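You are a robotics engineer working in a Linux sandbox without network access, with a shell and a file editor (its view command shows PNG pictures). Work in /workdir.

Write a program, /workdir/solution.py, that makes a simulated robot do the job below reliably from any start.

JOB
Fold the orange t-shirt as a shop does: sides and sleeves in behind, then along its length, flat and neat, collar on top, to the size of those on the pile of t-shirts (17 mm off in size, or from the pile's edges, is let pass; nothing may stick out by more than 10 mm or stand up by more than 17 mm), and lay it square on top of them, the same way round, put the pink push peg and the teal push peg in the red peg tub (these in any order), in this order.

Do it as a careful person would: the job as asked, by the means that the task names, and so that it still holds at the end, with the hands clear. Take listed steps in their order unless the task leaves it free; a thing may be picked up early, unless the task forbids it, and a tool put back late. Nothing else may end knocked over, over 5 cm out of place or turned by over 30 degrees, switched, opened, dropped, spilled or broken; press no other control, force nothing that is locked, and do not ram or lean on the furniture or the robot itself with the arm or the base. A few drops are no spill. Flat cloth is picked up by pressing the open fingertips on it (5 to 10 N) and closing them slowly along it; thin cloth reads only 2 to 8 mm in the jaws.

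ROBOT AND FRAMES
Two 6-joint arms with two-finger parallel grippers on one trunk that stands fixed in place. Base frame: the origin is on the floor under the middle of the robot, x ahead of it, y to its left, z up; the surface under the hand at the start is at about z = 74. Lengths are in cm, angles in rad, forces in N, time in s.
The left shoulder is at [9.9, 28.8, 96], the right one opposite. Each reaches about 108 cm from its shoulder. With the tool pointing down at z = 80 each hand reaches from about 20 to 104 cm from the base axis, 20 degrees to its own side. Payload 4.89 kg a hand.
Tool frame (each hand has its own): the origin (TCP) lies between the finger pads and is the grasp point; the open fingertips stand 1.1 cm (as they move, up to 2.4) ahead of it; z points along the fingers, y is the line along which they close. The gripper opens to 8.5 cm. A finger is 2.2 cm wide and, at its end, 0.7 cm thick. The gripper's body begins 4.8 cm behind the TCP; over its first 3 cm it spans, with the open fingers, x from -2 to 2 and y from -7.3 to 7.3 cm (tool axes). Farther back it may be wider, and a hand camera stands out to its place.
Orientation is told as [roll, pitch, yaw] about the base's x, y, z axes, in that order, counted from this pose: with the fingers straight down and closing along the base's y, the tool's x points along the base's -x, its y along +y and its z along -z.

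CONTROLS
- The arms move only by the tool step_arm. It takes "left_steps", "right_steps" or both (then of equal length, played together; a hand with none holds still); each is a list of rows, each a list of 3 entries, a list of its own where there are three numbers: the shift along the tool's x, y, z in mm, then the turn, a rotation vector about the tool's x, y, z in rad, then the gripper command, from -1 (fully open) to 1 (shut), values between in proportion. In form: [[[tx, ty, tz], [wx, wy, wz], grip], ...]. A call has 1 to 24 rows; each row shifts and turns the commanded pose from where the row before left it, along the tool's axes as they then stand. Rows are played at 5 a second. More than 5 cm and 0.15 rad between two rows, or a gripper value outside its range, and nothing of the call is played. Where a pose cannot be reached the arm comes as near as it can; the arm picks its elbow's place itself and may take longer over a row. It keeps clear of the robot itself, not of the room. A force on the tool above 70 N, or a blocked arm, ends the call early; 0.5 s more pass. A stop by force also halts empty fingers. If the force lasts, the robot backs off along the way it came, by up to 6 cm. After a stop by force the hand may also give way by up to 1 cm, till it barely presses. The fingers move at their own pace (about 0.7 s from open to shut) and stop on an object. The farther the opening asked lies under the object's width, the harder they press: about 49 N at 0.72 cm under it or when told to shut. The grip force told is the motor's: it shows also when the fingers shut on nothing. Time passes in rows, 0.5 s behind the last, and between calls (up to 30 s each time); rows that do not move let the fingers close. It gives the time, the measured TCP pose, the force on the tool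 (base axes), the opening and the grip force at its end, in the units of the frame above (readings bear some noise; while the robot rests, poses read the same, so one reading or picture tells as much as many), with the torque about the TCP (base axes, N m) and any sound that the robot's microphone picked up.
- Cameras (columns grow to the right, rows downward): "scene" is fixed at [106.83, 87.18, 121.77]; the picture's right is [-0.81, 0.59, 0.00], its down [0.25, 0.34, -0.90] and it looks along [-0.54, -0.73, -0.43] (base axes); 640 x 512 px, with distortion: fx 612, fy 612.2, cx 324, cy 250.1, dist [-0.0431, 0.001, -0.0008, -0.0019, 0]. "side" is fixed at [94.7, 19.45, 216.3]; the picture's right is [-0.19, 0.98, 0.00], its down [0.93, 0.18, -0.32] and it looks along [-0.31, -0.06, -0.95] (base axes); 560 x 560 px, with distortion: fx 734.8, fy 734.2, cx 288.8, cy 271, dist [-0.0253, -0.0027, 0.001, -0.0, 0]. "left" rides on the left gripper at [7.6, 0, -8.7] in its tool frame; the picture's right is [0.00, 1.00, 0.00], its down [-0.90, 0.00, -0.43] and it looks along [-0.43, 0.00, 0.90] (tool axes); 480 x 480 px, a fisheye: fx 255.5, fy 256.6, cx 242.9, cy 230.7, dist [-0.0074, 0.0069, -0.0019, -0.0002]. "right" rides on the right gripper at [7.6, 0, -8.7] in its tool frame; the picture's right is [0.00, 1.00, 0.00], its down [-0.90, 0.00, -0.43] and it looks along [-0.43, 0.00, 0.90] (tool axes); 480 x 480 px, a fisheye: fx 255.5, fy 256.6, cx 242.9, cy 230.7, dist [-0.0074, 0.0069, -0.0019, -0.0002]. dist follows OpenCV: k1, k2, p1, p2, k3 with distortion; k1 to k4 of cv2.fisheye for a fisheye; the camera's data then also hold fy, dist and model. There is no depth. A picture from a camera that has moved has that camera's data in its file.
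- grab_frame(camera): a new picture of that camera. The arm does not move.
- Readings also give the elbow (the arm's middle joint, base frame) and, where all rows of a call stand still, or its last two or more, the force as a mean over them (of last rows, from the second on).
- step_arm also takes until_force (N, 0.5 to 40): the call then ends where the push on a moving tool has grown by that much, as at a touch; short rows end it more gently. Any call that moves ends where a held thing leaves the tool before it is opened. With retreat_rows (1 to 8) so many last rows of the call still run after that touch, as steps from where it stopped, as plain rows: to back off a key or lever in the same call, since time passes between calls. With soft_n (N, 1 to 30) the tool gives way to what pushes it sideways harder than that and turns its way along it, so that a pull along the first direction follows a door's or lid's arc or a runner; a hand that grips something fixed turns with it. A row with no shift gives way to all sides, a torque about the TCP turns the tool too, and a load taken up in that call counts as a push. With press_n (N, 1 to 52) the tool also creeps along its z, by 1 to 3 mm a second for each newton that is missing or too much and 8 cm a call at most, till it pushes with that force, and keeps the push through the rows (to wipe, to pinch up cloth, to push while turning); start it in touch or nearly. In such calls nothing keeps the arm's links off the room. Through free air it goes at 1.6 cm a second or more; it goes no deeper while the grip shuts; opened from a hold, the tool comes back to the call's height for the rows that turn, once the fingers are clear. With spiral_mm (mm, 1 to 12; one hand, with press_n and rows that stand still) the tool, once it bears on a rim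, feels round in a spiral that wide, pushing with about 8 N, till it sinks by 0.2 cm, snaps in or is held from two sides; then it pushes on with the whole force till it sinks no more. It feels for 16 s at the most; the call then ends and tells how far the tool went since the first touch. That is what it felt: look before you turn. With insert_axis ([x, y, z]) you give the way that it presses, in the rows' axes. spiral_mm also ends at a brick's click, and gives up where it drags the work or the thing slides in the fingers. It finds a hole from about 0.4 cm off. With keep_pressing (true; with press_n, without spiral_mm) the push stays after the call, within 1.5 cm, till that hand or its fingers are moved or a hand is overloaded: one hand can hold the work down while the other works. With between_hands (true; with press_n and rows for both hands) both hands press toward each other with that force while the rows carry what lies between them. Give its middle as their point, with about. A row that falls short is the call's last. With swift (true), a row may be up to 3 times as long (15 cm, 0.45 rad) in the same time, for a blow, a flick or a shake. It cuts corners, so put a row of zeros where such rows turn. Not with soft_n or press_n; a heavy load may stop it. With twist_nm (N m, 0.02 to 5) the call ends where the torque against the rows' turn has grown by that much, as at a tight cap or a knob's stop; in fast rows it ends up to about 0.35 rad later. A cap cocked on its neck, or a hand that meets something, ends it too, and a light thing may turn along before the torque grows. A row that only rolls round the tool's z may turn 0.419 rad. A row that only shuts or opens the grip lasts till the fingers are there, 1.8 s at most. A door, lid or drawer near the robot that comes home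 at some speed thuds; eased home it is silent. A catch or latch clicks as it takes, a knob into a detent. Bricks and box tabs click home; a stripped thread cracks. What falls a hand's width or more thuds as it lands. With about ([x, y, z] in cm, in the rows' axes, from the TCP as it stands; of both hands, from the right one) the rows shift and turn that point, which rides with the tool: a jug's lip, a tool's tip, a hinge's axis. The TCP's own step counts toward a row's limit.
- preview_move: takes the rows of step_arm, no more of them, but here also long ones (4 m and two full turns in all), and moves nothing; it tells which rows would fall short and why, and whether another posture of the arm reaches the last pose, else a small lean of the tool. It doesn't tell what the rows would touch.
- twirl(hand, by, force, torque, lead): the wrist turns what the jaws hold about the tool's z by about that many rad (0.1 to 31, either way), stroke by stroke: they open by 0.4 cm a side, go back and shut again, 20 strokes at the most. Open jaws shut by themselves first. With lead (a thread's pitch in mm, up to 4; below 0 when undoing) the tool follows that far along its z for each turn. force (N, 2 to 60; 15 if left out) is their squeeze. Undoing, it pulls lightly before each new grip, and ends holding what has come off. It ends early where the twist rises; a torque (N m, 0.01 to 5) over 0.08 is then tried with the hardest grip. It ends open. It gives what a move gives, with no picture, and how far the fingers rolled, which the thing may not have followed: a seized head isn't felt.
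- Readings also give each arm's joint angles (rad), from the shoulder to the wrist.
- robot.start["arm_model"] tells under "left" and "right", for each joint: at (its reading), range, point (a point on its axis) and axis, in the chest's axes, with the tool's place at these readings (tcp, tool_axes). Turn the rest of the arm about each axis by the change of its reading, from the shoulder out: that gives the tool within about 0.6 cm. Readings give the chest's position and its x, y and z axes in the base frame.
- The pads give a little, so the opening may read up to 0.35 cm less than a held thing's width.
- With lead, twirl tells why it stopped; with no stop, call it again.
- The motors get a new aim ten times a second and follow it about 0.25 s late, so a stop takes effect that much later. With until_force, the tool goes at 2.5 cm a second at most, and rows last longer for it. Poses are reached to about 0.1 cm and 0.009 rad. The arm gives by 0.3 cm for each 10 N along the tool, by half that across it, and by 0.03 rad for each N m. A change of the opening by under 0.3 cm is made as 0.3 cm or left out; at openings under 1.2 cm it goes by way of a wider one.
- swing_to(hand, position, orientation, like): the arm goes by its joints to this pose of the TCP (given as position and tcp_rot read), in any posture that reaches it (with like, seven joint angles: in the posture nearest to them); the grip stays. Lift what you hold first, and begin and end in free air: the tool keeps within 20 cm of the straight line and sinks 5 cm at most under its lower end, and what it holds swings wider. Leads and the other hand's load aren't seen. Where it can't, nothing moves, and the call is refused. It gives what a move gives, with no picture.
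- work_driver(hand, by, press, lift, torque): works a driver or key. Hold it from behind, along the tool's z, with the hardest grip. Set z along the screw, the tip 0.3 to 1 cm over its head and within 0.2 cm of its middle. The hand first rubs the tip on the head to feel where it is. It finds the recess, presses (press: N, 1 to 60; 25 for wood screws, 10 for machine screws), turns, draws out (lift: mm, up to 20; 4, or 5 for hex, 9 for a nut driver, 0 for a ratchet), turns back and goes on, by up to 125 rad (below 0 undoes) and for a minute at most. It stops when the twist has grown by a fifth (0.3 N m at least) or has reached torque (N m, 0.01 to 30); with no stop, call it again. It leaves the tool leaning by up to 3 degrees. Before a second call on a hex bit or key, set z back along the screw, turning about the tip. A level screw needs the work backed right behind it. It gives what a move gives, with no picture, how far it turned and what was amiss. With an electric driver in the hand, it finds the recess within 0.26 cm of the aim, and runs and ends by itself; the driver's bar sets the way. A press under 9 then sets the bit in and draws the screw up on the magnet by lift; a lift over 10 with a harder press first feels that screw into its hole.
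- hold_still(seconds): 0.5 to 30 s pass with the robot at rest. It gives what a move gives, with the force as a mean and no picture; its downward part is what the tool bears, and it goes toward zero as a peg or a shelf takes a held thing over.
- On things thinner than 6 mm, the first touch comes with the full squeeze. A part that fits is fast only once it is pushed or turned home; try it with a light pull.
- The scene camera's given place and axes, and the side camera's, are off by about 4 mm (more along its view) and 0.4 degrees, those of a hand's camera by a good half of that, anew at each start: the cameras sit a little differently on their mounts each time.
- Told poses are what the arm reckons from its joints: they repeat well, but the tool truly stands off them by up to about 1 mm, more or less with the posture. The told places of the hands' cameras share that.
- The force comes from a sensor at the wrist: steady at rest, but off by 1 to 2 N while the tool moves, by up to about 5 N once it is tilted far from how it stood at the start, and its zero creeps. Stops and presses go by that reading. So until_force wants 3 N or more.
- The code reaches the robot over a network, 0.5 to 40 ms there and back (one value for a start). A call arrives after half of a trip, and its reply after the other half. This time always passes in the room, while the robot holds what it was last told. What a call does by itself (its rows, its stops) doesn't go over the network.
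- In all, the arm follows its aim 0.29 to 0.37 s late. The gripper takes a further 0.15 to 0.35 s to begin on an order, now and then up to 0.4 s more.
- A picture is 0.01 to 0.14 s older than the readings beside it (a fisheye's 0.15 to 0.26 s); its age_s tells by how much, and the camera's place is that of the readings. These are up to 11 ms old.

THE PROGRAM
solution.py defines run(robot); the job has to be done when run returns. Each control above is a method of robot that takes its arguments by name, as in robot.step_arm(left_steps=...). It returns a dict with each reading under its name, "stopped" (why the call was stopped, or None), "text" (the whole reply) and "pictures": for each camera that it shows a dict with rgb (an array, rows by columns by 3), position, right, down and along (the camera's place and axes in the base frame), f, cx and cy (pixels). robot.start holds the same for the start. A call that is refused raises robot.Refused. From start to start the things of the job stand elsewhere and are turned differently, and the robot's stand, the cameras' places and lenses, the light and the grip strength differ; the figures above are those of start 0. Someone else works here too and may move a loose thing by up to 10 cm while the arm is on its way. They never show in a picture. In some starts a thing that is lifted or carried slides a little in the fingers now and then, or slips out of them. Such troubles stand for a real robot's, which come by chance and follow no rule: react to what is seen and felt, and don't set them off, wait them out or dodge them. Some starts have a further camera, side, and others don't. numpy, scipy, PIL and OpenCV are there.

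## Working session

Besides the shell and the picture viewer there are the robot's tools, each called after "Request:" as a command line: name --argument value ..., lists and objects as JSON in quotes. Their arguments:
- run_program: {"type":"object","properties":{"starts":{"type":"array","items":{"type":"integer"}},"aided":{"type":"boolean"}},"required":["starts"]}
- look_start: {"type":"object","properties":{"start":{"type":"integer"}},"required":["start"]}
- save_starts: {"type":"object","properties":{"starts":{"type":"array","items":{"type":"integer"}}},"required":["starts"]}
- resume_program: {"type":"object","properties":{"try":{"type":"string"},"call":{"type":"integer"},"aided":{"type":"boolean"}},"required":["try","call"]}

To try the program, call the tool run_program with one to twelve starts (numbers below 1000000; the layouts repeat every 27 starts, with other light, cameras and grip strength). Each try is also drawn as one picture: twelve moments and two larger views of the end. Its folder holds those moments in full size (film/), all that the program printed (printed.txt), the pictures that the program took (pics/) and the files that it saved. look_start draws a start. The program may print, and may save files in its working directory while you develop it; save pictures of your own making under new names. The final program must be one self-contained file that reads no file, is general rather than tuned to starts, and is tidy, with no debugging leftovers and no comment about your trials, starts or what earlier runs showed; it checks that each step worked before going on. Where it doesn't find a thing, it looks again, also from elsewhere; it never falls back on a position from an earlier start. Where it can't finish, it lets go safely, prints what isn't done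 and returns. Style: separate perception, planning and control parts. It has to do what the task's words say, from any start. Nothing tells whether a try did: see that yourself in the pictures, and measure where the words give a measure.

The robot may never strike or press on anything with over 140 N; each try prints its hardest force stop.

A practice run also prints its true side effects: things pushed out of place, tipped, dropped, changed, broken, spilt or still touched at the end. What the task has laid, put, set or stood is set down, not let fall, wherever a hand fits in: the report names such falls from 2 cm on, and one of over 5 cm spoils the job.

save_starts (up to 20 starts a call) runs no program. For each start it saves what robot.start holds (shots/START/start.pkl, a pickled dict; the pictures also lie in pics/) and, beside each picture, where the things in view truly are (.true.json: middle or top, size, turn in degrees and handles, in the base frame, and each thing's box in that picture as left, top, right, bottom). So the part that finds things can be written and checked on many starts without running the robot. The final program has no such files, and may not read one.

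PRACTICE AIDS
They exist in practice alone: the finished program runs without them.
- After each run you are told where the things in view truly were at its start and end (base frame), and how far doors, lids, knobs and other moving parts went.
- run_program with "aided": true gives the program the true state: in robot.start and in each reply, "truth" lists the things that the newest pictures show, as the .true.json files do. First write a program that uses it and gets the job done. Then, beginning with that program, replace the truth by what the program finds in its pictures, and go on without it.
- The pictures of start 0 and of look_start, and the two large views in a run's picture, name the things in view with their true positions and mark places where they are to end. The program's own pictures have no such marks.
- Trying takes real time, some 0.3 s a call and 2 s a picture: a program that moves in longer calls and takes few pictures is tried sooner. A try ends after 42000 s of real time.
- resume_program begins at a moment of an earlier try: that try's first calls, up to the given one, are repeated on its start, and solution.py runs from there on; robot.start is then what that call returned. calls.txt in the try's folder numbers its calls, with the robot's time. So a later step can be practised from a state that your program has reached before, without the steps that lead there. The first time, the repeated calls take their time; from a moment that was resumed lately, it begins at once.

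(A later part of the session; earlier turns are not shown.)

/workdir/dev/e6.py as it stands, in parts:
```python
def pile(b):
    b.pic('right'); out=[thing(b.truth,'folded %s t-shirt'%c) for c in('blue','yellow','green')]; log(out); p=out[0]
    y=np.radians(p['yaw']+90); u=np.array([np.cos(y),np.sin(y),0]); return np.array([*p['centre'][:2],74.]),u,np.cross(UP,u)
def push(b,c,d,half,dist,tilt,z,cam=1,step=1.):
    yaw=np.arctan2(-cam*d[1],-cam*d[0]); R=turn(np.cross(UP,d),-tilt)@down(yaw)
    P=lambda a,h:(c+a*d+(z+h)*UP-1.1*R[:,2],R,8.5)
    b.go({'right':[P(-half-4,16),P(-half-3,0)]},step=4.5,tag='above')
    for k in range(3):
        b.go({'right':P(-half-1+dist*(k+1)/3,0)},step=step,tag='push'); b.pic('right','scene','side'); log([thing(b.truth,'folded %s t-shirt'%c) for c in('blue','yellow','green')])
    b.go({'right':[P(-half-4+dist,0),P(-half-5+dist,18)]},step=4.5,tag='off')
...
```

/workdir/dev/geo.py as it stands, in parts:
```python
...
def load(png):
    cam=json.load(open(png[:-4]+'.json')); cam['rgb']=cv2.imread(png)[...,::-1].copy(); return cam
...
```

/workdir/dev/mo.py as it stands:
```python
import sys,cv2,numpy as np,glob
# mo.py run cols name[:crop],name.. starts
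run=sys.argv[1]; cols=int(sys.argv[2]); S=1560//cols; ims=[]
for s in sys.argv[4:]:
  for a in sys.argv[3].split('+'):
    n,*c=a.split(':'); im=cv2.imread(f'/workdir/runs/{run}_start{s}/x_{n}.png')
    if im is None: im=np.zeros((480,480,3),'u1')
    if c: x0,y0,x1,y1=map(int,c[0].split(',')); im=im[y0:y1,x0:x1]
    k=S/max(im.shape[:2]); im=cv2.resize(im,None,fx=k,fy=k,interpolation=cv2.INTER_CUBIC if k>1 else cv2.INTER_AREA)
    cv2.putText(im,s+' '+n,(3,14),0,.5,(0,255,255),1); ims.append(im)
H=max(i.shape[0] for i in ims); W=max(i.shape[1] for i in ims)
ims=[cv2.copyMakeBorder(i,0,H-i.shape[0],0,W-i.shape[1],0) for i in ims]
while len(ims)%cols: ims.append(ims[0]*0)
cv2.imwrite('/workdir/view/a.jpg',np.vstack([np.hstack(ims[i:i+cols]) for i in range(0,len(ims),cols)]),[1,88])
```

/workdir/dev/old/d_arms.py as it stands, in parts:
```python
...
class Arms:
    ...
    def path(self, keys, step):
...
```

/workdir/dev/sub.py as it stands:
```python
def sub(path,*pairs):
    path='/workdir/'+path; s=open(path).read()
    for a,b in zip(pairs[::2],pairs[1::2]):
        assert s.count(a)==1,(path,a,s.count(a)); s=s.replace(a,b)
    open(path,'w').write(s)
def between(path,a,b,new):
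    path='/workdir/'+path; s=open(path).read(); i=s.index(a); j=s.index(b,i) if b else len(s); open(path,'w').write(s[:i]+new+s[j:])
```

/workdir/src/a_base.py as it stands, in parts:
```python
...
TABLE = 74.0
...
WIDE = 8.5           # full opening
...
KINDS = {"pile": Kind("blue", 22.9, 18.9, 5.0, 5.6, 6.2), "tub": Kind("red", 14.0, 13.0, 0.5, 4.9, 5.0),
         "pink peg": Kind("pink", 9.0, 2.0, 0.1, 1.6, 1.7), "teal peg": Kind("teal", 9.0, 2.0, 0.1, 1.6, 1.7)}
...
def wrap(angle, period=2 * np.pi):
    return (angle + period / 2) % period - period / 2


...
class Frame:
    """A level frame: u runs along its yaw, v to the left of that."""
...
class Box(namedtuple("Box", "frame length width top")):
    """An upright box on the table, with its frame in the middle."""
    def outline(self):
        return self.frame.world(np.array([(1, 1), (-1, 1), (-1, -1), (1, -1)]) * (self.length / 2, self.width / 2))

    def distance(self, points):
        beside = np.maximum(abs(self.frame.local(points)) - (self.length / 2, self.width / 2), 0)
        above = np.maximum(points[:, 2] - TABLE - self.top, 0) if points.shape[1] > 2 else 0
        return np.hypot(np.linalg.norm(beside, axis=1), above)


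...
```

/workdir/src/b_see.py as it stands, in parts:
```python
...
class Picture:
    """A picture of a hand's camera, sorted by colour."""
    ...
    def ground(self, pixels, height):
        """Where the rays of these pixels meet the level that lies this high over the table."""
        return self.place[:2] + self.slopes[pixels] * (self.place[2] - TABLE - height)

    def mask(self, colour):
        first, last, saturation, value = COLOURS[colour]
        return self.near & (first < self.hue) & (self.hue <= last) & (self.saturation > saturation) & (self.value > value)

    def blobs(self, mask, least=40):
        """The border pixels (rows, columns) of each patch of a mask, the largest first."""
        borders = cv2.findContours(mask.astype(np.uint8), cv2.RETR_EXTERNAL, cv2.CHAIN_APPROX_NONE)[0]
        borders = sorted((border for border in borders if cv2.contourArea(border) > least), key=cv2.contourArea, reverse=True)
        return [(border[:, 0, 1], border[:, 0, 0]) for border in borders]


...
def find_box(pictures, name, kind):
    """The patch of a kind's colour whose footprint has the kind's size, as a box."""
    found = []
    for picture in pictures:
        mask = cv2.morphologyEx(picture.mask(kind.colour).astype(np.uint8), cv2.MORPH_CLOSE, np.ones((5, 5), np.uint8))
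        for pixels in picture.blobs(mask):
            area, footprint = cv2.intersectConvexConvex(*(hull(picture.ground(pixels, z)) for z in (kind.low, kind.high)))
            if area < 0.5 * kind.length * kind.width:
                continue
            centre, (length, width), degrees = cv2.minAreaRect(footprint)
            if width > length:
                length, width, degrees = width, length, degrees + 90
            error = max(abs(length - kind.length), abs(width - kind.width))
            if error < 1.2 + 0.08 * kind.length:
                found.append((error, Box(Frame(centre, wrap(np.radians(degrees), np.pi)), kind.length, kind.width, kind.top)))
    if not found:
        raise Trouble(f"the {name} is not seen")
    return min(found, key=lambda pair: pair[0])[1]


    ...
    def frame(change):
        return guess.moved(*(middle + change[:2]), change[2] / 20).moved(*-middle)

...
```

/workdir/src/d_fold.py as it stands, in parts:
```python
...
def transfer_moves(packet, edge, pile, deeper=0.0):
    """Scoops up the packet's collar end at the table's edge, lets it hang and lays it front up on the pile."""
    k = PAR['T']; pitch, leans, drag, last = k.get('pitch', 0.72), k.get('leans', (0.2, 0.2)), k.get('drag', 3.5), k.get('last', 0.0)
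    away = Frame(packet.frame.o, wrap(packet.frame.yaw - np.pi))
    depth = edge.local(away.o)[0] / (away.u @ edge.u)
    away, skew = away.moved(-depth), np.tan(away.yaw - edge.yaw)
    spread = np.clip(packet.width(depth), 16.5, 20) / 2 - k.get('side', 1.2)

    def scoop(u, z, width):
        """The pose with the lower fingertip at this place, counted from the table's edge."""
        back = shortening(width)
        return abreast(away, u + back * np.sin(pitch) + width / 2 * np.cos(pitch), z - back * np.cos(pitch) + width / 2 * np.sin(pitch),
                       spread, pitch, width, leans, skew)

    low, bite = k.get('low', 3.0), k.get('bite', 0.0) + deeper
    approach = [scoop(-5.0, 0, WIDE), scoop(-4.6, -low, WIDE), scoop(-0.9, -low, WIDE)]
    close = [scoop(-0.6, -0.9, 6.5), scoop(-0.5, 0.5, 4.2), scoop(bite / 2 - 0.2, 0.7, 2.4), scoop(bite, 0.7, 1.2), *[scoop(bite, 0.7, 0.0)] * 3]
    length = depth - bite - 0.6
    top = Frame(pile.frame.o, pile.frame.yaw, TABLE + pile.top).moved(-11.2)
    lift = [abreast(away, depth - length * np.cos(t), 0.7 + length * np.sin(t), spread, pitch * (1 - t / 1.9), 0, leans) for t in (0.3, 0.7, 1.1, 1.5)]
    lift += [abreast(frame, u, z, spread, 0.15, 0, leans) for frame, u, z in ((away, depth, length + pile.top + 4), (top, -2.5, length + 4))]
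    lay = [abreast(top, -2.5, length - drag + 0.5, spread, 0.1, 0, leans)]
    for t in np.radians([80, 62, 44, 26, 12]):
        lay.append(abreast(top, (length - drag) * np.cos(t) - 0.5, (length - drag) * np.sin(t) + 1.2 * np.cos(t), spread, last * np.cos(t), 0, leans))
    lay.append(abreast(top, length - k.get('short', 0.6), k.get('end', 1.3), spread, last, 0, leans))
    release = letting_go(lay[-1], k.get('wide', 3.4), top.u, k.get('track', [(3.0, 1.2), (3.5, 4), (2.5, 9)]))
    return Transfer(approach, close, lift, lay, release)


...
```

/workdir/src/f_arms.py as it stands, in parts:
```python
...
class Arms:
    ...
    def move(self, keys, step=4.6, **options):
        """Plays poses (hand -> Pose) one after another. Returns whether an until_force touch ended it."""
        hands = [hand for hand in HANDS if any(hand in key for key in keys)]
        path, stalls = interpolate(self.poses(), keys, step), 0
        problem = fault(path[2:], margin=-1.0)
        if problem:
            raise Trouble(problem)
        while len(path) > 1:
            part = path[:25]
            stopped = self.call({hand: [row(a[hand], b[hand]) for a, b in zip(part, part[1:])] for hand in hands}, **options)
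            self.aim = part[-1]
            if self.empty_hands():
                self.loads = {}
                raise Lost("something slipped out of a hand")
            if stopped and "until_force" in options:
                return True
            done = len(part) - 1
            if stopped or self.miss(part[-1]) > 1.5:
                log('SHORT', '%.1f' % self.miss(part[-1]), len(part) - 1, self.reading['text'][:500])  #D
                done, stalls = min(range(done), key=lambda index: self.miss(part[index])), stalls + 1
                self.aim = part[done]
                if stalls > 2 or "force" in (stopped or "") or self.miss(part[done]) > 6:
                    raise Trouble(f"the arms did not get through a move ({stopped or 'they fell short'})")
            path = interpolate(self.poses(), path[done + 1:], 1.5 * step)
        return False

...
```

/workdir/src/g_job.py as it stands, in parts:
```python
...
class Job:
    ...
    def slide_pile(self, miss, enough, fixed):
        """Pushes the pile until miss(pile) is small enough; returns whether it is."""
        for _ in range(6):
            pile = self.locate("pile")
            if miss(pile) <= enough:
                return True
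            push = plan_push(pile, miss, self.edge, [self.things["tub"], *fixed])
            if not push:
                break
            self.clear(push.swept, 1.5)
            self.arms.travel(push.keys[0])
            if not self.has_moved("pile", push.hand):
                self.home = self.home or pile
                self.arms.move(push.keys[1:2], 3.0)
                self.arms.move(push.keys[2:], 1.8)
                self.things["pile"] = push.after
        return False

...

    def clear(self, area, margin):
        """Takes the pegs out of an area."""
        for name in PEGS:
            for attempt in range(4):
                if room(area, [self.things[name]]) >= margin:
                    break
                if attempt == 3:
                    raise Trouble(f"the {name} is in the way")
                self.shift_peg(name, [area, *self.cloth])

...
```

```bash
cd /workdir; for s in 5 7 25 13 21 15; do echo == $s; grep -E '^(SHORT|moved|TROUBLE|search|measure |noticed|edge|plan)' runs/015_start$s/log.txt | cut -c1-420; grep -c located runs/015_start$s/log.txt; done; grep -E '^located' runs/015_start13/log.txt; tail -22 runs/015_start5/log.txt | cut -c1-250; python3 dev/mo.py 015 3 T0_scene:200,100,640,450+T0_left+T1_right 5 15
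```

```text
== 5
plan right -1 [80.64  3.88 74.  ] edge 40.65 0.001 shirt [45.29  2.33 74.  ] 0.117
edge [40.61  3.88 74.  ] -0.0007712627700510302
8
== 7
plan left 1 [81.11  1.06 74.  ] edge 41.12 0.001 shirt [49.68 -7.99 74.  ] 0.184
edge [40.83  1.06 74.  ] -0.007282904984355724
11
== 25
plan left 1 [80.86 -0.43 74.  ] edge 40.86 -0.005 shirt [47.58 -1.72 74.  ] 0.153
edge [40.69 -0.43 74.  ] -5.9296453182019405e-06
SHORT 3.5 7 clock: 48.8
13
== 13
plan left 1 [86.15 -2.86 74.  ] edge 46.15 0.002 shirt [50.64 -2.93 74.  ] 0.12
noticed pink peg [73.7  -1.07 74.  ]
noticed pink peg [64.71 23.01 74.  ]
edge [46.06 -2.86 74.  ] 0.006990137481919507
noticed pink peg [73.59 -0.99 74.  ]
noticed pink peg [65.04 22.78 74.  ]
19
== 21
plan left 1 [81.01  4.99 74.  ] edge 41.01 0.0 shirt [44.32 -1.03 74.  ] 0.139
edge [41.02  4.99 74.  ] -0.0022272651860403415
11
== 15
plan right -1 [85.77  2.05 74.  ] edge 45.77 0.002 shirt [50.4   1.96 74.  ] 0.121
noticed pink peg [73.47  4.18 74.  ]
noticed pink peg [61.55 30.85 74.  ]
edge [45.69  2.05 74.  ] -0.0006460079363662639
11
located pile [ 76.69 -43.48] 31.5 ([76.8, -43.2, 79.2], 31.0)
located teal peg [ 58.54 -38.7 ] 85.9 ([58.5, -38.5, 74.8], 85.0)
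located teal peg [ 57.38 -27.14] -0.1 ([57.4, -27.0, 74.8], 0.0)
located pile [ 73.66 -39.41] 36.3 ([73.7, -39.1, 79.2], 34.0)
located pile [ 73.59 -39.4 ] 36.2 ([73.7, -39.1, 79.2], 34.0)
located pile [ 73.57 -39.38] 35.8 ([73.7, -39.1, 79.2], 34.0)
located teal peg [ 57.44 -27.11] -0.0 ([57.4, -27.0, 74.8], 0.0)
located teal peg [ 54.23 -51.11] -0.0 ([54.2, -51.0, 74.8], 0.0)
located pile [ 76.41 -43.76] 31.1 ([76.6, -43.5, 79.2], 30.0)
located tub [73.89 40.8 ] 78.9 ([73.7, 40.9, 76.5], -101.0)
located pink peg [65.15 22.87] 17.5 ([65.1, 23.0, 74.8], 18.0)
located tub [73.88 40.78] 79.0 ([73.7, 40.9, 76.5], -101.0)
located tub [73.85 40.78] 79.4 ([73.7, 40.9, 76.5], -101.0)
located teal peg [ 54.14 -51.15] 0.1 ([54.2, -51.0, 74.8], 0.0)
located teal peg [ 54.17 -51.15] 0.1 ([54.2, -51.0, 74.8], 0.0)
located teal peg [ 54.06 -27.2 ] -0.5 ([54.1, -27.0, 74.8], 0.0)
located tub [73.91 40.77] 79.0 ([73.7, 40.9, 76.5], -101.0)
located teal peg [ 54.06 -27.17] 0.0 ([54.1, -27.0, 74.8], 0.0)
located tub [73.88 40.79] 78.6 ([73.7, 40.9, 76.5], -101.0)
t=59.2  | l [55.54, 49.18, 76.72] [-0.007, 0.0, -1.396] F[-0.2, 0.3, -0.1] w1.85 g17 | r [51.99, -54.01, 104.46] [-0.004, 0.002, 0.0] F[0.0, -0.2, -0.3] w8.52 g0
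t=64.7  | l [75.71, 43.1, 84.06] [-0.002, 0.0, 1.327] F[0.1, 0.2, -0.4] w1.85 g17 | r [51.99, -54.01, 104.46] [-0.004, 0.002, 0.0] F[-0.1, 0.2, -0.5] w8.52 g0
t=68.6 stopped in row 6 (left hand): the force on the tool changed by as much as was asked; the commanded pose now lies on the row's line, as far along as the tool got | l [75.57, 43.04, 77.09] [-0.002, 0.0, 1.334] F[0.3, 0.0, 0.6] w1.85 g17 | r [51.
t=69.8  | l [75.59, 43.04, 77.19] [-0.002, 0.0, 1.334] F[0.6, 0.2, -0.6] w3.04 g0 | r [51.99, -54.02, 104.46] [-0.004, 0.002, 0.0] F[-0.4, 0.0, -0.6] w8.52 g0
t=71.3  | l [75.61, 43.03, 89.41] [-0.002, 0.0, 1.335] F[0.2, -0.2, -0.6] w3.04 g0 | r [51.99, -54.01, 104.46] [-0.004, 0.002, 0.0] F[-0.4, 0.1, -0.3] w8.52 g0
t=74.2  | l [83.51, 42.66, 105.89] [-0.003, -0.002, -0.002] F[-0.2, 0.0, -0.4] w8.52 g0 | r [51.98, -54.02, 104.46] [-0.004, 0.002, 0.0] F[-0.5, 0.2, -0.2] w8.52 g0
located tub [77.49 42.55] 76.4 ([77.8, 42.5, 76.5], -104.0)
t=75.4  | l [83.51, 42.58, 105.9] [-0.003, -0.002, 0.0] F[-0.4, 0.1, -0.7] w8.52 g0 | r [51.99, -54.01, 104.46] [-0.004, 0.002, 0.0] F[-0.3, 0.1, -0.3] w8.52 g0
located tub [77.48 42.57] 76.5 ([77.8, 42.5, 76.5], -104.0)
t=78.3  | l [83.51, 42.58, 105.92] [-0.003, -0.002, 0.0] F[0.2, 0.0, -0.4] w8.52 g0 | r [70.9, -17.66, 100.93] [-0.002, 0.0, 0.0] F[-0.1, -0.3, -0.4] w8.52 g0
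located teal peg [ 65.1  -17.53] 23.4 ([64.8, -17.4, 74.8], -157.0)
t=81.1  | l [83.51, 42.53, 105.93] [-0.003, -0.002, -0.002] F[0.1, 0.0, -0.8] w8.52 g0 | r [52.07, -54.04, 104.32] [0.0, -0.002, 0.0] F[0.3, 0.3, -0.5] w8.52 g0
t=85.0  | l [65.28, -17.56, 87.61] [0.004, 0.003, 0.413] F[0.6, 0.4, -0.2] w4.45 g0 | r [52.06, -54.03, 104.33] [0.0, 0.0, 0.0] F[-0.2, 0.4, -0.6] w8.52 g0
t=90.1  | l [65.14, -17.53, 76.75] [0.005, 0.003, 0.413] F[0.2, 0.2, 0.1] w4.45 g0 | r [52.08, -54.02, 104.32] [0.0, 0.0, 0.0] F[-0.2, 0.2, -0.6] w8.52 g0
t=91.5  | l [65.13, -17.52, 76.75] [-0.006, -0.003, 0.405] F[0.0, 0.1, 0.0] w1.85 g16 | r [52.08, -54.02, 104.32] [0.0, 0.0, 0.0] F[0.0, 0.1, -0.5] w8.52 g0
t=97.0  | l [79.37, 42.13, 84.12] [0.003, -0.003, 1.334] F[0.2, 0.0, -0.9] w1.85 g15 | r [52.08, -54.02, 104.32] [0.0, 0.0, 0.0] F[-0.1, 0.3, -0.4] w8.52 g0
t=100.9 stopped in row 6 (left hand): the force on the tool changed by as much as was asked; the commanded pose now lies on the row's line, as far along as the tool got | l [79.36, 42.11, 77.11] [-0.004, 0.002, 1.333] F[0.8, 0.0, 0.7] w1.85 g16 | r [
t=102.2  | l [79.36, 42.1, 77.23] [-0.004, 0.002, 1.333] F[0.2, 0.4, 0.0] w3.04 g0 | r [52.07, -54.04, 104.32] [0.0, 0.0, 0.0] F[0.1, -0.2, -0.3] w8.52 g0
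t=103.6  | l [79.38, 42.09, 89.37] [-0.004, 0.002, 1.333] F[0.4, 0.4, -0.9] w3.04 g0 | r [52.08, -54.03, 104.31] [0.0, 0.0, 0.0] F[0.0, -0.1, -0.4] w8.52 g0
t=106.5  | l [83.44, 42.53, 105.91] [0.002, -0.002, 0.002] F[0.4, 0.5, -0.6] w8.48 g0 | r [52.07, -54.04, 104.32] [0.0, 0.0, 0.0] F[-0.1, -0.1, -0.5] w8.52 g0
located tub [77.46 42.59] 76.5 ([77.8, 42.5, 76.5], -104.0)
t=109.2  | l [51.98, 53.9, 104.48] [0.0, -0.002, 0.003] F[0.8, -0.3, -0.7] w8.48 g0 | r [52.02, -53.98, 104.4] [0.0, 0.0, 0.0] F[-0.1, -0.4, -0.7] w8.52 g0
```

View /workdir/view/a.jpg

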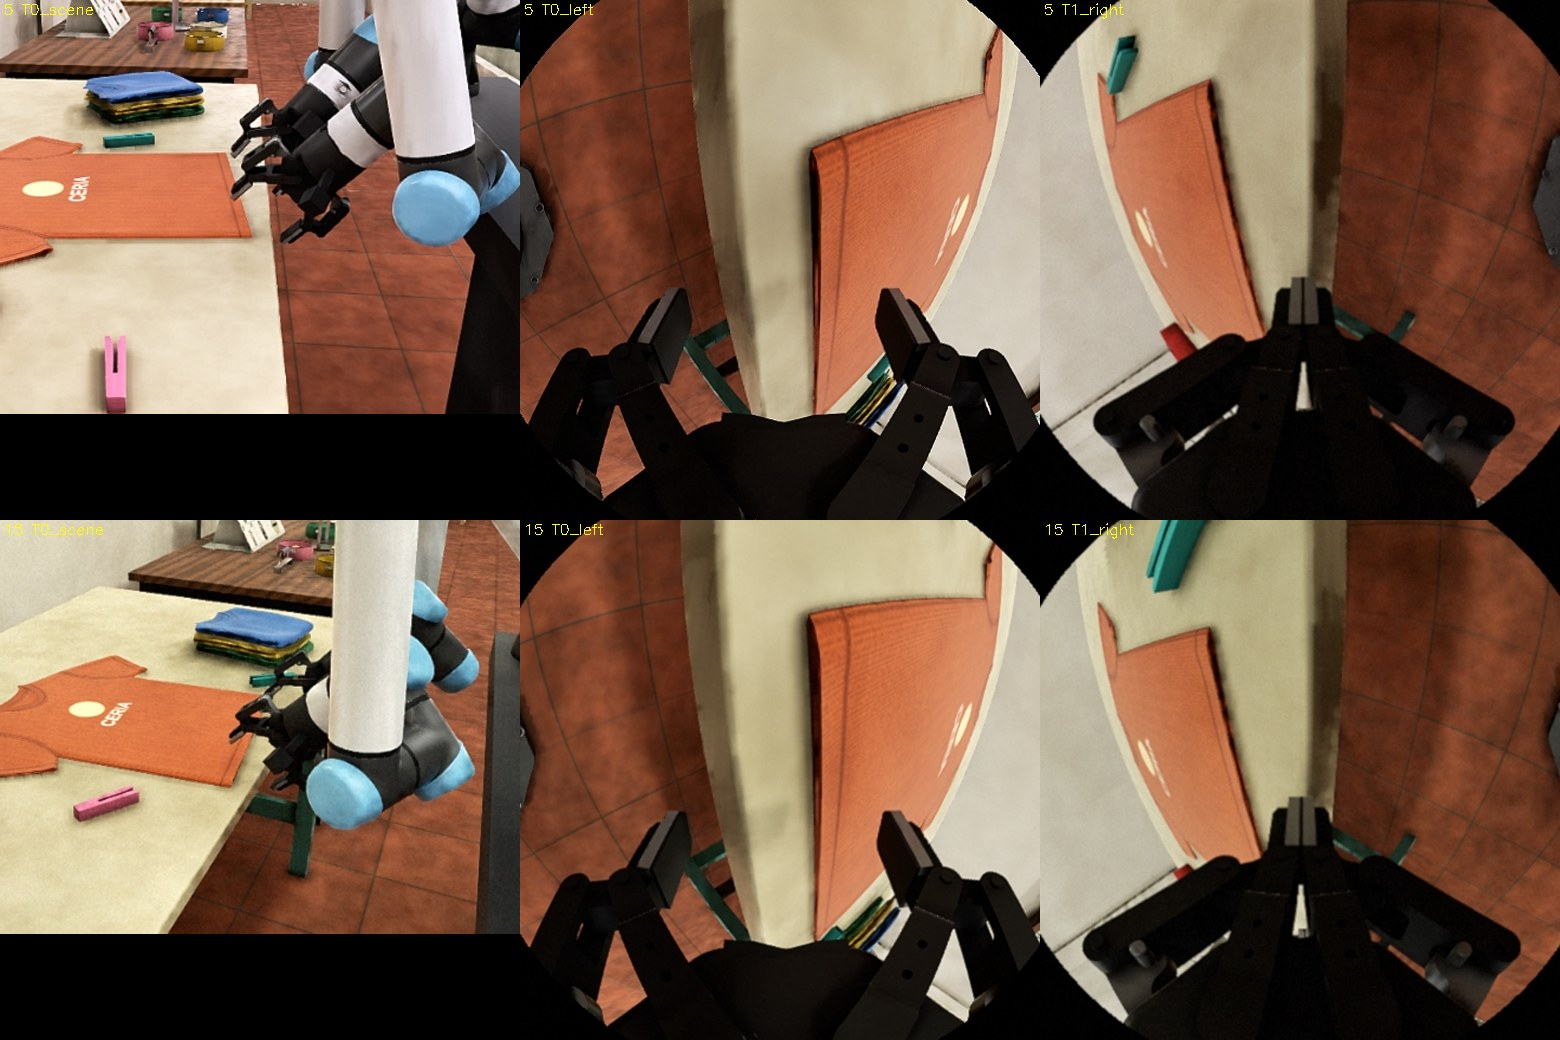

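```bash
cd /workdir && grep -B4 -A26 SHORT runs/015_start25/log.txt | cut -c1-250; grep -h '^t=' runs/015_start7/log.txt | sed -n 3,24p | cut -c1-200
```

```text
t=43.3  | l [51.94, 53.99, 104.41] [0.0, 0.0, 0.0] F[0.5, 0.1, 0.1] w8.50 g0 | r [53.7, -0.26, 100.24] [0.0, 0.0, -0.002] F[0.2, -0.7, -0.2] w8.50 g0
edge [40.69 -0.43 74.  ] -5.9296453182019405e-06
t=47.0  | l [38.13, 8.35, 88.78] [0.731, -0.15, -1.709] F[0.1, 0.1, 0.2] w8.50 g0 | r [38.29, -8.88, 88.85] [-0.73, -0.145, 1.704] F[1.6, 0.0, -1.3] w8.50 g0
t=48.8  | l [40.51, 8.32, 74.92] [0.731, -0.152, -1.707] F[-0.1, 0.1, -0.2] w8.50 g0 | r [38.77, -8.75, 74.77] [-0.731, -0.15, 1.702] F[1.4, -0.1, -1.3] w8.50 g0
SHORT 3.5 7 clock: 48.8
left_position: [40.51, 8.32, 74.92]
left_tcp_rot: [0.731, -0.152, -1.707]
left_force: [-0.1, 0.1, -0.2]
left_ft_torque: [-0.01, 0.02, 0.01]
left_grip_width: 8.5
left_finger_force: 0.0
left_joint angles: [0.59, 0.831, 0.0, 2.496, 4.049, 1.763, -1.133]
left_elbow: [31.7, 24.01, 124.71]
right_position: [38.77, -8.75, 74.77]
right_tcp_rot: [-0.731, -0.15, 1.702]
right_force: [1.4, -0.1, -1.3]
right_ft_torque: [0.03, 0.06, 0.07]
right_grip_width: 8.5
right_finger_force: 0.0
right_joint an
t=49.6  | l [42.24, 8.43, 74.74] [0.731, -0.152, -1.707] F[0.2, -0.2, 0.2] w8.50 g0 | r [42.29, -8.8, 74.77] [-0.73, -0.15, 1.693] F[1.1, -0.1, -1.3] w8.50 g0
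# T0 T170 own [[35.8, -15.0, 0.2], [30.5, 17.8, 0.2], [-5.2, 20.6, 0.3], [3.0, -29.1, 0.3]] cor [[-5.2, 20.6, 0.3], [3.0, -29.1, 0.3], [35.8, -15.0, 0.2], [30.5, 17.8, 0.2]] neck [-9.7, -5.7, 0.2] mid [10.3, -2.4, 0.2] top 0.8 1.0
t=52.4  | l [39.15, 8.39, 76.59] [0.73, -0.145, -1.712] F[0.1, -0.5, 0.1] w0.00 g36 | r [39.12, -8.81, 76.61] [-0.731, -0.154, 1.699] F[1.7, 0.1, -1.3] w0.00 g38
# T1 T182 own [[35.8, -15.0, 0.2], [30.5, 17.8, 0.2], [-5.2, 20.6, 0.3], [3.0, -29.1, 0.3]] cor [[-5.2, 20.6, 0.3], [3.0, -29.1, 0.3], [35.8, -15.0, 0.2], [30.5, 17.8, 0.2]] neck [-9.7, -5.7, 0.2] mid [10.3, -2.4, 0.2] top 0.8 1.0
t=58.2  | l [51.71, -18.66, 105.33] [0.15, -0.199, -1.597] F[0.4, -0.1, 0.2] w0.00 g36 | r [51.86, -35.68, 105.33] [-0.15, -0.197, 1.608] F[0.3, 0.5, -0.6] w0.00 g38
t=60.6  | l [47.48, -33.38, 105.38] [0.15, -0.201, -1.588] F[0.4, 0.1, 0.1] w0.00 g36 | r [47.55, -50.66, 105.34] [-0.15, -0.194, 1.616] F[0.4, 0.3, -0.5] w0.00 g37
t=66.3  | l [67.78, -32.81, 84.07] [0.103, -0.311, -1.566] F[0.5, 0.3, 0.3] w0.00 g37 | r [68.34, -50.35, 84.1] [-0.002, -0.199, 1.588] F[-0.4, 0.2, -0.2] w0.00 g37
# T3 T227 own [[35.8, -15.0, 0.2], [30.5, 17.8, 0.2], [-5.2, 20.6, 0.3], [3.0, -29.1, 0.3]] cor [[-5.2, 20.6, 0.3], [3.0, -29.1, 0.3], [35.8, -15.0, 0.2], [30.5, 17.8, 0.2]] neck [-9.7, -5.7, 0.2] mid [10.3, -2.4, 0.2] top 0.8 1.0
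t=68.8  | l [70.21, -32.72, 93.17] [0.185, -0.414, -1.597] F[0.1, 0.3, -0.2] w3.39 g0 | r [70.89, -50.34, 93.08] [0.004, -0.202, 1.578] F[-0.2, 0.5, -0.4] w3.39 g0
t=72.0  | l [70.21, -32.7, 93.15] [0.185, -0.415, -1.597] F[0.2, 0.3, 0.7] w3.39 g0 | r [67.39, -41.83, 107.72] [0.0, -0.002, 0.002] F[0.0, -0.4, -0.3] w8.46 g0
located pile [ 61.56 -41.76] 0.2 ([61.9, -41.9, 79.2], 0.0)
t=7.7  | l [61.56, 3.24, 102.39] [-0.002, 0.0, 0.005] F[0.2, 0.1, 0.3] w8.52 g0 | r [78.45, -46.73, 107.8] [0.002, 0.0, 0.0] F[0.2, 0.2, 0.1] w8.52 g0
t=10.7  | l [61.57, 3.24, 102.38] [-0.002, 0.0, 0.005] F[0.1, -0.4, 0.1] w8.52 g0 | r [78.95, -58.82, 88.4] [0.002, 0.445, -1.187] F[0.3, -0.1, 0.7] w8.52 g0
t=12.5  | l [61.56, 3.25, 102.39] [-0.002, 0.0, 0.005] F[0.2, -0.1, 0.1] w8.52 g0 | r [78.93, -58.83, 75.85] [-0.002, 0.45, -1.187] F[0.2, -0.2, 0.9] w8.52 g0
t=16.6  | l [61.56, 3.25, 102.39] [-0.002, 0.0, 0.005] F[-0.3, -0.4, 0.3] w8.52 g0 | r [75.17, -52.17, 88.44] [-0.001, 0.449, -1.187] F[0.0, 0.1, 0.3] w8.52 g0
t=19.4  | l [61.56, 3.25, 102.38] [-0.002, 0.0, 0.005] F[0.2, 0.0, 0.6] w8.52 g0 | r [74.97, -40.27, 107.72] [0.003, 0.005, -0.002] F[0.1, -0.1, -0.2] w8.52 g0
t=20.6  | l [61.57, 3.25, 102.38] [-0.002, 0.0, 0.005] F[0.1, -0.1, 0.5] w8.52 g0 | r [74.99, -41.16, 107.64] [-0.004, -0.005, -0.002] F[0.4, 0.1, -0.1] w8.52 g0
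t=21.9  | l [54.12, 1.0, 100.46] [-0.002, 0.0, -0.004] F[0.0, -0.1, 0.1] w8.52 g0 | r [74.99, -41.15, 107.65] [-0.004, -0.005, -0.002] F[0.1, 0.0, 0.2] w8.52 g0
t=25.7  | l [38.35, 9.62, 88.77] [0.73, -0.148, -1.698] F[-2.0, -1.8, -1.2] w8.52 g0 | r [38.23, -7.51, 88.94] [-0.731, -0.152, 1.707] F[0.2, -3.3, 0.9] w8.52 g0
t=27.7  | l [42.47, 9.65, 74.84] [0.73, -0.148, -1.707] F[-2.2, -1.1, -1.2] w8.52 g0 | r [42.41, -7.55, 74.76] [-0.73, -0.153, 1.707] F[0.1, -2.8, 0.8] w8.52 g0
t=30.5  | l [39.36, 9.54, 76.68] [0.728, -0.148, -1.702] F[-2.0, -1.6, -1.2] w0.00 g45 | r [39.22, -7.58, 76.65] [-0.732, -0.147, 1.702] F[0.2, -3.1, 0.8] w0.00 g45
t=36.1  | l [55.55, -17.78, 105.52] [0.176, -0.27, -1.359] F[-0.9, -0.7, -0.8] w0.00 g46 | r [60.01, -34.19, 105.34] [-0.145, -0.197, 1.853] F[0.0, -0.6, 0.3] w0.00 g46
t=38.3  | l [52.46, -39.03, 105.56] [0.168, -0.349, -1.164] F[-1.2, -0.7, -0.9] w0.00 g45 | r [59.95, -54.86, 105.51] [-0.159, -0.197, 2.044] F[-0.4, -0.8, 0.5] w0.00 g46
t=43.2  | l [71.44, -30.15, 84.24] [0.04, -0.319, -1.133] F[-1.1, -0.7, -0.4] w0.00 g45 | r [78.79, -45.72, 83.91] [0.007, -0.197, 2.021] F[-0.3, 0.2, 0.2] w0.00 g46
t=45.5  | l [73.36, -28.86, 93.15] [0.058, -0.391, -1.131] F[-1.2, -1.2, -1.1] w3.41 g0 | r [81.19, -44.76, 93.07] [-0.005, -0.202, 2.023] F[0.2, 0.0, -0.2] w3.41 g0
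t=49.6  | l [73.37, -28.85, 93.14] [0.058, -0.391, -1.129] F[-1.6, -1.0, -1.0] w3.41 g0 | r [74.97, -40.97, 107.68] [-0.003, 0.004, 0.0] F[0.3, -0.2, -0.2] w8.52 g0
t=55.2  | l [52.05, 54.03, 104.07] [0.002, -0.002, -1.115] F[-0.6, -0.3, 0.1] w8.28 g0 | r [71.92, -37.97, 102.88] [-0.117, 0.005, 0.506] F[0.1, -0.3, 0.3] w8.52 g0
t=58.5  | l [51.97, 54.03, 104.39] [0.002, -0.002, -1.115] F[0.1, -0.4, 0.4] w8.28 g0 | r [62.58, -29.09, 88.41] [0.005, 0.449, 2.032] F[1.0, -0.6, 0.2] w8.52 g0
t=60.2  | l [51.97, 54.03, 104.4] [0.002, -0.002, -1.115] F[0.3, -0.2, 0.3] w8.28 g0 | r [62.67, -29.1, 75.9] [0.0, 0.448, 2.037] F[0.5, -0.3, 0.0] w8.52 g0
t=64.3  | l [51.99, 54.0, 104.39] [0.002, -0.002, -1.115] F[-0.1, -0.3, 0.4] w8.28 g0 | r [66.96, -34.29, 88.37] [-0.008, 0.445, 1.953] F[0.6, -0.2, -0.5] w8.52 g0
t=68.2  | l [52.0, 54.0, 104.39] [0.002, -0.002, -1.115] F[-0.1, -0.4, 0.4] w8.28 g0 | r [78.47, -46.38, 107.71] [-0.003, 0.003, -0.004] F[0.0, 0.2, -0.1] w8.52 g0
t=70.9  | l [62.09, 24.99, 105.92] [-0.004, 0.003, -0.007] F[-0.3, 0.1, 0.0] w8.28 g0 | r [78.46, -46.38, 107.72] [-0.003, 0.003, -0.002] F[0.0, 0.0, 0.2] w8.52 g0
t=73.0  | l [56.45, 41.88, 100.97] [0.0, 0.002, 0.002] F[-0.2, -0.6, -0.1] w8.28 g0 | r [78.47, -46.37, 107.71] [-0.003, 0.003, -0.002] F[0.0, 0.3, 0.0] w8.52 g0
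```

```bash
cd /workdir && cat > /tmp/t.py <<'EOF'
import sys,glob; sys.path.insert(0,'/workdir/dev'); import geo
exec(open('/workdir/src/a_base.py').read()+open('/workdir/src/b_see.py').read())
R=[]
for f in sorted(glob.glob('/workdir/runs/015_*/pics/*_left.png')+glob.glob('/workdir/runs/015_*/pics/*_right.png')):
    c=geo.load(f); p=Picture(c)
    for n,k in KINDS.items():
        try: b=find_box([p],n,k)
        except Trouble: continue
        ins=b.distance(p.ground(Ellipsis,k.high).reshape(-1,2)).reshape(480,480)==0
        R.append((n,round((p.mask(k.colour)&ins).sum()/ins.sum(),2),round(float(np.median(p.saturation[p.mask(k.colour)&ins])),2),b.frame.o[:2].round().tolist(),f[18:]))
for n in KINDS: r=sorted(x for x in R if x[0]==n); print(len(r)); [print(x) for x in r[:8]]; print(r[len(r)//2][:3])
EOF
python3 /tmp/t.py
```

```text
81
('pile', np.float64(0.5), 0.74, [74.0, -40.0], 'start13/pics/059_right.png')
('pile', np.float64(0.52), 0.7, [63.0, -38.0], 'start15/pics/040_right.png')
('pile', np.float64(0.52), 0.72, [69.0, -42.0], 'start7/pics/040_right.png')
('pile', np.float64(0.53), 0.64, [62.0, -41.0], 'start25/pics/057_left.png')
('pile', np.float64(0.53), 0.7, [65.0, -40.0], 'start5/pics/032_left.png')
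('pile', np.float64(0.56), 0.66, [62.0, -43.0], 'start25/pics/058_right.png')
('pile', np.float64(0.58), 0.68, [58.0, -40.0], 'start21/pics/039_right.png')
('pile', np.float64(0.59), 0.66, [58.0, -40.0], 'start21/pics/038_left.png')
('pile', np.float64(0.83), 0.75)
97
('tub', np.float64(0.54), 0.76, [78.0, 42.0], 'start5/pics/075_left.png')
('tub', np.float64(0.55), 0.73, [80.0, 47.0], 'start15/pics/094_left.png')
('tub', np.float64(0.57), 0.78, [74.0, 41.0], 'start13/pics/148_left.png')
('tub', np.float64(0.62), 0.78, [63.0, 36.0], 'start21/pics/092_left.png')
('tub', np.float64(0.65), 0.71, [56.0, 25.0], 'start7/pics/092_left.png')
('tub', np.float64(0.65), 0.75, [59.0, 27.0], 'start25/pics/109_left.png')
('tub', np.float64(0.69), 0.76, [80.0, 47.0], 'start15/pics/070_left.png')
('tub', np.float64(0.69), 0.77, [78.0, 42.0], 'start5/pics/052_left.png')
('tub', np.float64(0.85), 0.73)
99
('pink peg', np.float64(0.15), 0.16, [74.0, -1.0], 'start13/pics/037_right.png')
('pink peg', np.float64(0.15), 0.16, [74.0, -1.0], 'start13/pics/091_right.png')
('pink peg', np.float64(0.18), 0.16, [74.0, -1.0], 'start13/pics/009_right.png')
('pink peg', np.float64(0.19), 0.16, [74.0, -1.0], 'start13/pics/035_right.png')
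('pink peg', np.float64(0.21), 0.16, [73.0, 4.0], 'start15/pics/017_right.png')
('pink peg', np.float64(0.54), 0.49, [77.0, 48.0], 'start15/pics/070_left.png')
('pink peg', np.float64(0.63), 0.32, [66.0, 23.0], 'start13/pics/049_left.png')
('pink peg', np.float64(0.78), 0.27, [48.0, 26.0], 'start21/pics/002_left.png')
('pink peg', np.float64(0.91), 0.45)
95
('teal peg', np.float64(0.77), 0.65, [48.0, -33.0], 'start7/pics/018_right.png')
('teal peg', np.float64(0.77), 0.68, [58.0, -39.0], 'start13/pics/009_right.png')
('teal peg', np.float64(0.8), 0.79, [57.0, -27.0], 'start13/pics/073_right.png')
('teal peg', np.float64(0.8), 0.79, [65.0, -17.0], 'start5/pics/032_left.png')
('teal peg', np.float64(0.81), 0.57, [48.0, -24.0], 'start25/pics/035_right.png')
('teal peg', np.float64(0.81), 0.58, [63.0, -17.0], 'start5/pics/019_right.png')
('teal peg', np.float64(0.82), 0.6, [63.0, -17.0], 'start5/pics/024_right.png')
('teal peg', np.float64(0.83), 0.67, [48.0, -38.0], 'start25/pics/015_right.png')
('teal peg', np.float64(0.87), 0.73)
```

```bash
cd /workdir && PYTHONPATH=dev python3 - <<'EOF'
from sub import *
sub('src/b_see.py','''        mask = cv2.morphologyEx(picture.mask(kind.colour).astype(np.uint8), cv2.MORPH_CLOSE, np.ones((5, 5), np.uint8))
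        for pixels in picture.blobs(mask):
''','''        mask = picture.mask(kind.colour)
        for pixels in picture.blobs(cv2.morphologyEx(mask.astype(np.uint8), cv2.MORPH_CLOSE, np.ones((5, 5), np.uint8))):
''','''            if error < 1.2 + 0.08 * kind.length:
                found.append((error, Box(Frame(centre, wrap(np.radians(degrees), np.pi)), kind.length, kind.width, kind.top)))
''','''            box = Box(Frame(centre, wrap(np.radians(degrees), np.pi)), kind.length, kind.width, kind.top)
            filled = mask[box.distance(picture.ground(Ellipsis, kind.high)) == 0].mean()
            if error < 1.2 + 0.08 * kind.length and filled > 0.35:
                found.append((error - filled, box))
''')
sub('src/a_base.py','points[:, 2] - TABLE - self.top, 0) if points.shape[1] > 2','points[..., 2] - TABLE - self.top, 0) if points.shape[-1] > 2','np.linalg.norm(beside, axis=1)','np.linalg.norm(beside, axis=-1)')
sub('src/d_fold.py',"k.get('pitch', 0.72), k.get('leans'","k.get('pitch', np.interp(edge.o[0], (41, 46), (0.67, 0.72))), k.get('leans'","scoop(-4.6, -low, WIDE)","scoop(-4.3, -low, WIDE)")
sub('src/g_job.py','''            self.clear(push.swept, 1.5)
''','''            self.clear(push.swept, 1.5, push.after._replace(length=pile.length + 16, width=pile.width + 16).outline())
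''','def clear(self, area, margin):\n        """Takes the pegs out of an area."""','def clear(self, area, margin, *keep_out):\n        """Takes the pegs out of an area, to places outside some others too."""','[area, *self.cloth]','[area, *keep_out, *self.cloth]')
sub('src/f_arms.py',"self.reading['text'][:500]","[l for l in self.reading['text'].splitlines() if not l.startswith(('left_','right_','chest'))]")
EOF
cat > dev/v10.txt <<'EOF'
[(5,{}),
(32,dict(B=dict(inset=-1.0),C=dict(inset=-1.0),T=dict(bite=.8))),
(59,dict(B=dict(along=1,inset=.3,roll=.0),C=dict(inset=-1.4,jaws=3.2),T=dict(last=-.3))),
(0,dict(B=dict(jaws=2.0,roll=.7),C=dict(jaws=2.0,pitch=.8),T=dict(low=2.2))),
(20,dict(B=dict(high=.5,track=[(1,3),(1,8)]),C=dict(end=4.5,track=[(1,3),(1,7)]),T=dict(bite=-.5))),
(13,dict(B=dict(inset=-1.6,jaws=3.2),C=dict(hem=42.4),T=dict(pitch=.73,bite=.4))),
(7,dict(B=dict(track=[(3,0),(6,0),(7,4),(7,8)],wide=3.6),C=dict(track=[(3,0),(6,0),(7,4),(7,8)],wide=3.6),T=dict(track=[(2,0),(4.5,0),(5,4),(4,9)]))),
(17,dict(B=dict(along=-1,inset=0,roll=.3),C=dict(hem=42.4,inset=-.7),T=dict(pitch=1.0))),
(24,dict(B=dict(inset=-.7,jaws=2.2,up=0),C=dict(inset=-.7,jaws=2.2),T=dict(pitch=.9,bite=.5))),
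(2,dict(A=dict(a=9.5),B=dict(inset=-.7,up=3.5),C=dict(side=3.0,inset=-.5),T=dict(side=2.2))),
(9,dict(A=dict(jaws=2.6,a=9.7),B=dict(inset=-1.0,roll=0),C=dict(inset=-1.0,pitch=0.2),T=dict(pitch=1.0,drag=2))),
(1,dict(B=dict(inset=-.5,jaws=2.0,end=2.5),C=dict(inset=-.5,jaws=2.0,hem=43),T=dict(pitch=.9,bite=1)))]
EOF
dev/build.sh dev/v10.txt; python3 dev/fake3.py 5 32 59 0 20 13 7 17 24 2 9 1 | cut -c1-200
```

```text
1355 solution.py
5 t165 calls 70 pics 28 stage 4 pile 0.0 pegs [[-0.0, -1.9], [0.1, 1.9]] [] 6s
32 t165 calls 70 pics 28 stage 4 pile 0.0 pegs [[-0.0, -1.9], [0.0, 1.9]] [] 5s
59 t169 calls 70 pics 28 stage 4 pile 0.0 pegs [[-0.0, -1.9], [0.0, 1.9]] [] 6s
0 t159 calls 71 pics 28 stage 4 pile 0.0 pegs [[0.0, -1.9], [0.0, 1.9]] [] 6s
20 t162 calls 71 pics 28 stage 4 pile 0.0 pegs [[-0.0, -1.9], [0.0, 1.9]] [] 5s
13 t227 calls 102 pics 42 stage 4 pile 0.5 pegs [[0.0, -1.9], [0.0, 1.9]] [] 9s
7 t185 calls 79 pics 33 stage 4 pile 0.7 pegs [[-0.0, -1.9], [-0.0, 1.9]] [] 6s
Stopped because the left hand cannot reach [54.0, 9.0, 77.0]. Not done: folding the shirt onto the pile; putting the pink peg in the tub; putting the teal peg in the tub.
17 t123 calls 55 pics 21 stage 3 pile 1.7 pegs [[-5.1, -11.2], [101.0, -3.5]] [] 4s
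24 t208 calls 92 pics 39 stage 4 pile 1.0 pegs [[0.0, 1.9], [0.0, -1.9]] [] 8s
2 t224 calls 103 pics 43 stage 4 pile 1.1 pegs [[0.0, -1.9], [0.0, 1.9]] [] 9s
Stopped because the left hand cannot reach [49.0, 4.0, 77.0]. Not done: folding the shirt onto the pile; putting the pink peg in the tub; putting the teal peg in the tub.
9 t132 calls 56 pics 21 stage 3 pile 0.8 pegs [[-2.2, -15.5], [15.8, -14.4]] [] 6s
Stopped because the shirt's open side cannot be reached. Not done: folding the shirt onto the pile; putting the pink peg in the tub; putting the teal peg in the tub.
1 t44 calls 17 pics 8 stage 1 pile 0.0 pegs [[2.8, -14.2], [78.4, 6.2]] [] 4s
/workdir/solution.py:215: RuntimeWarning: Mean of empty slice.
  filled = mask[box.distance(picture.ground(Ellipsis, kind.high)) == 0].mean()
numpy/_core/_methods.py:144: RuntimeWarning: invalid value encountered in scalar divide
  ret = ret.dtype.type(ret / rcount)
```

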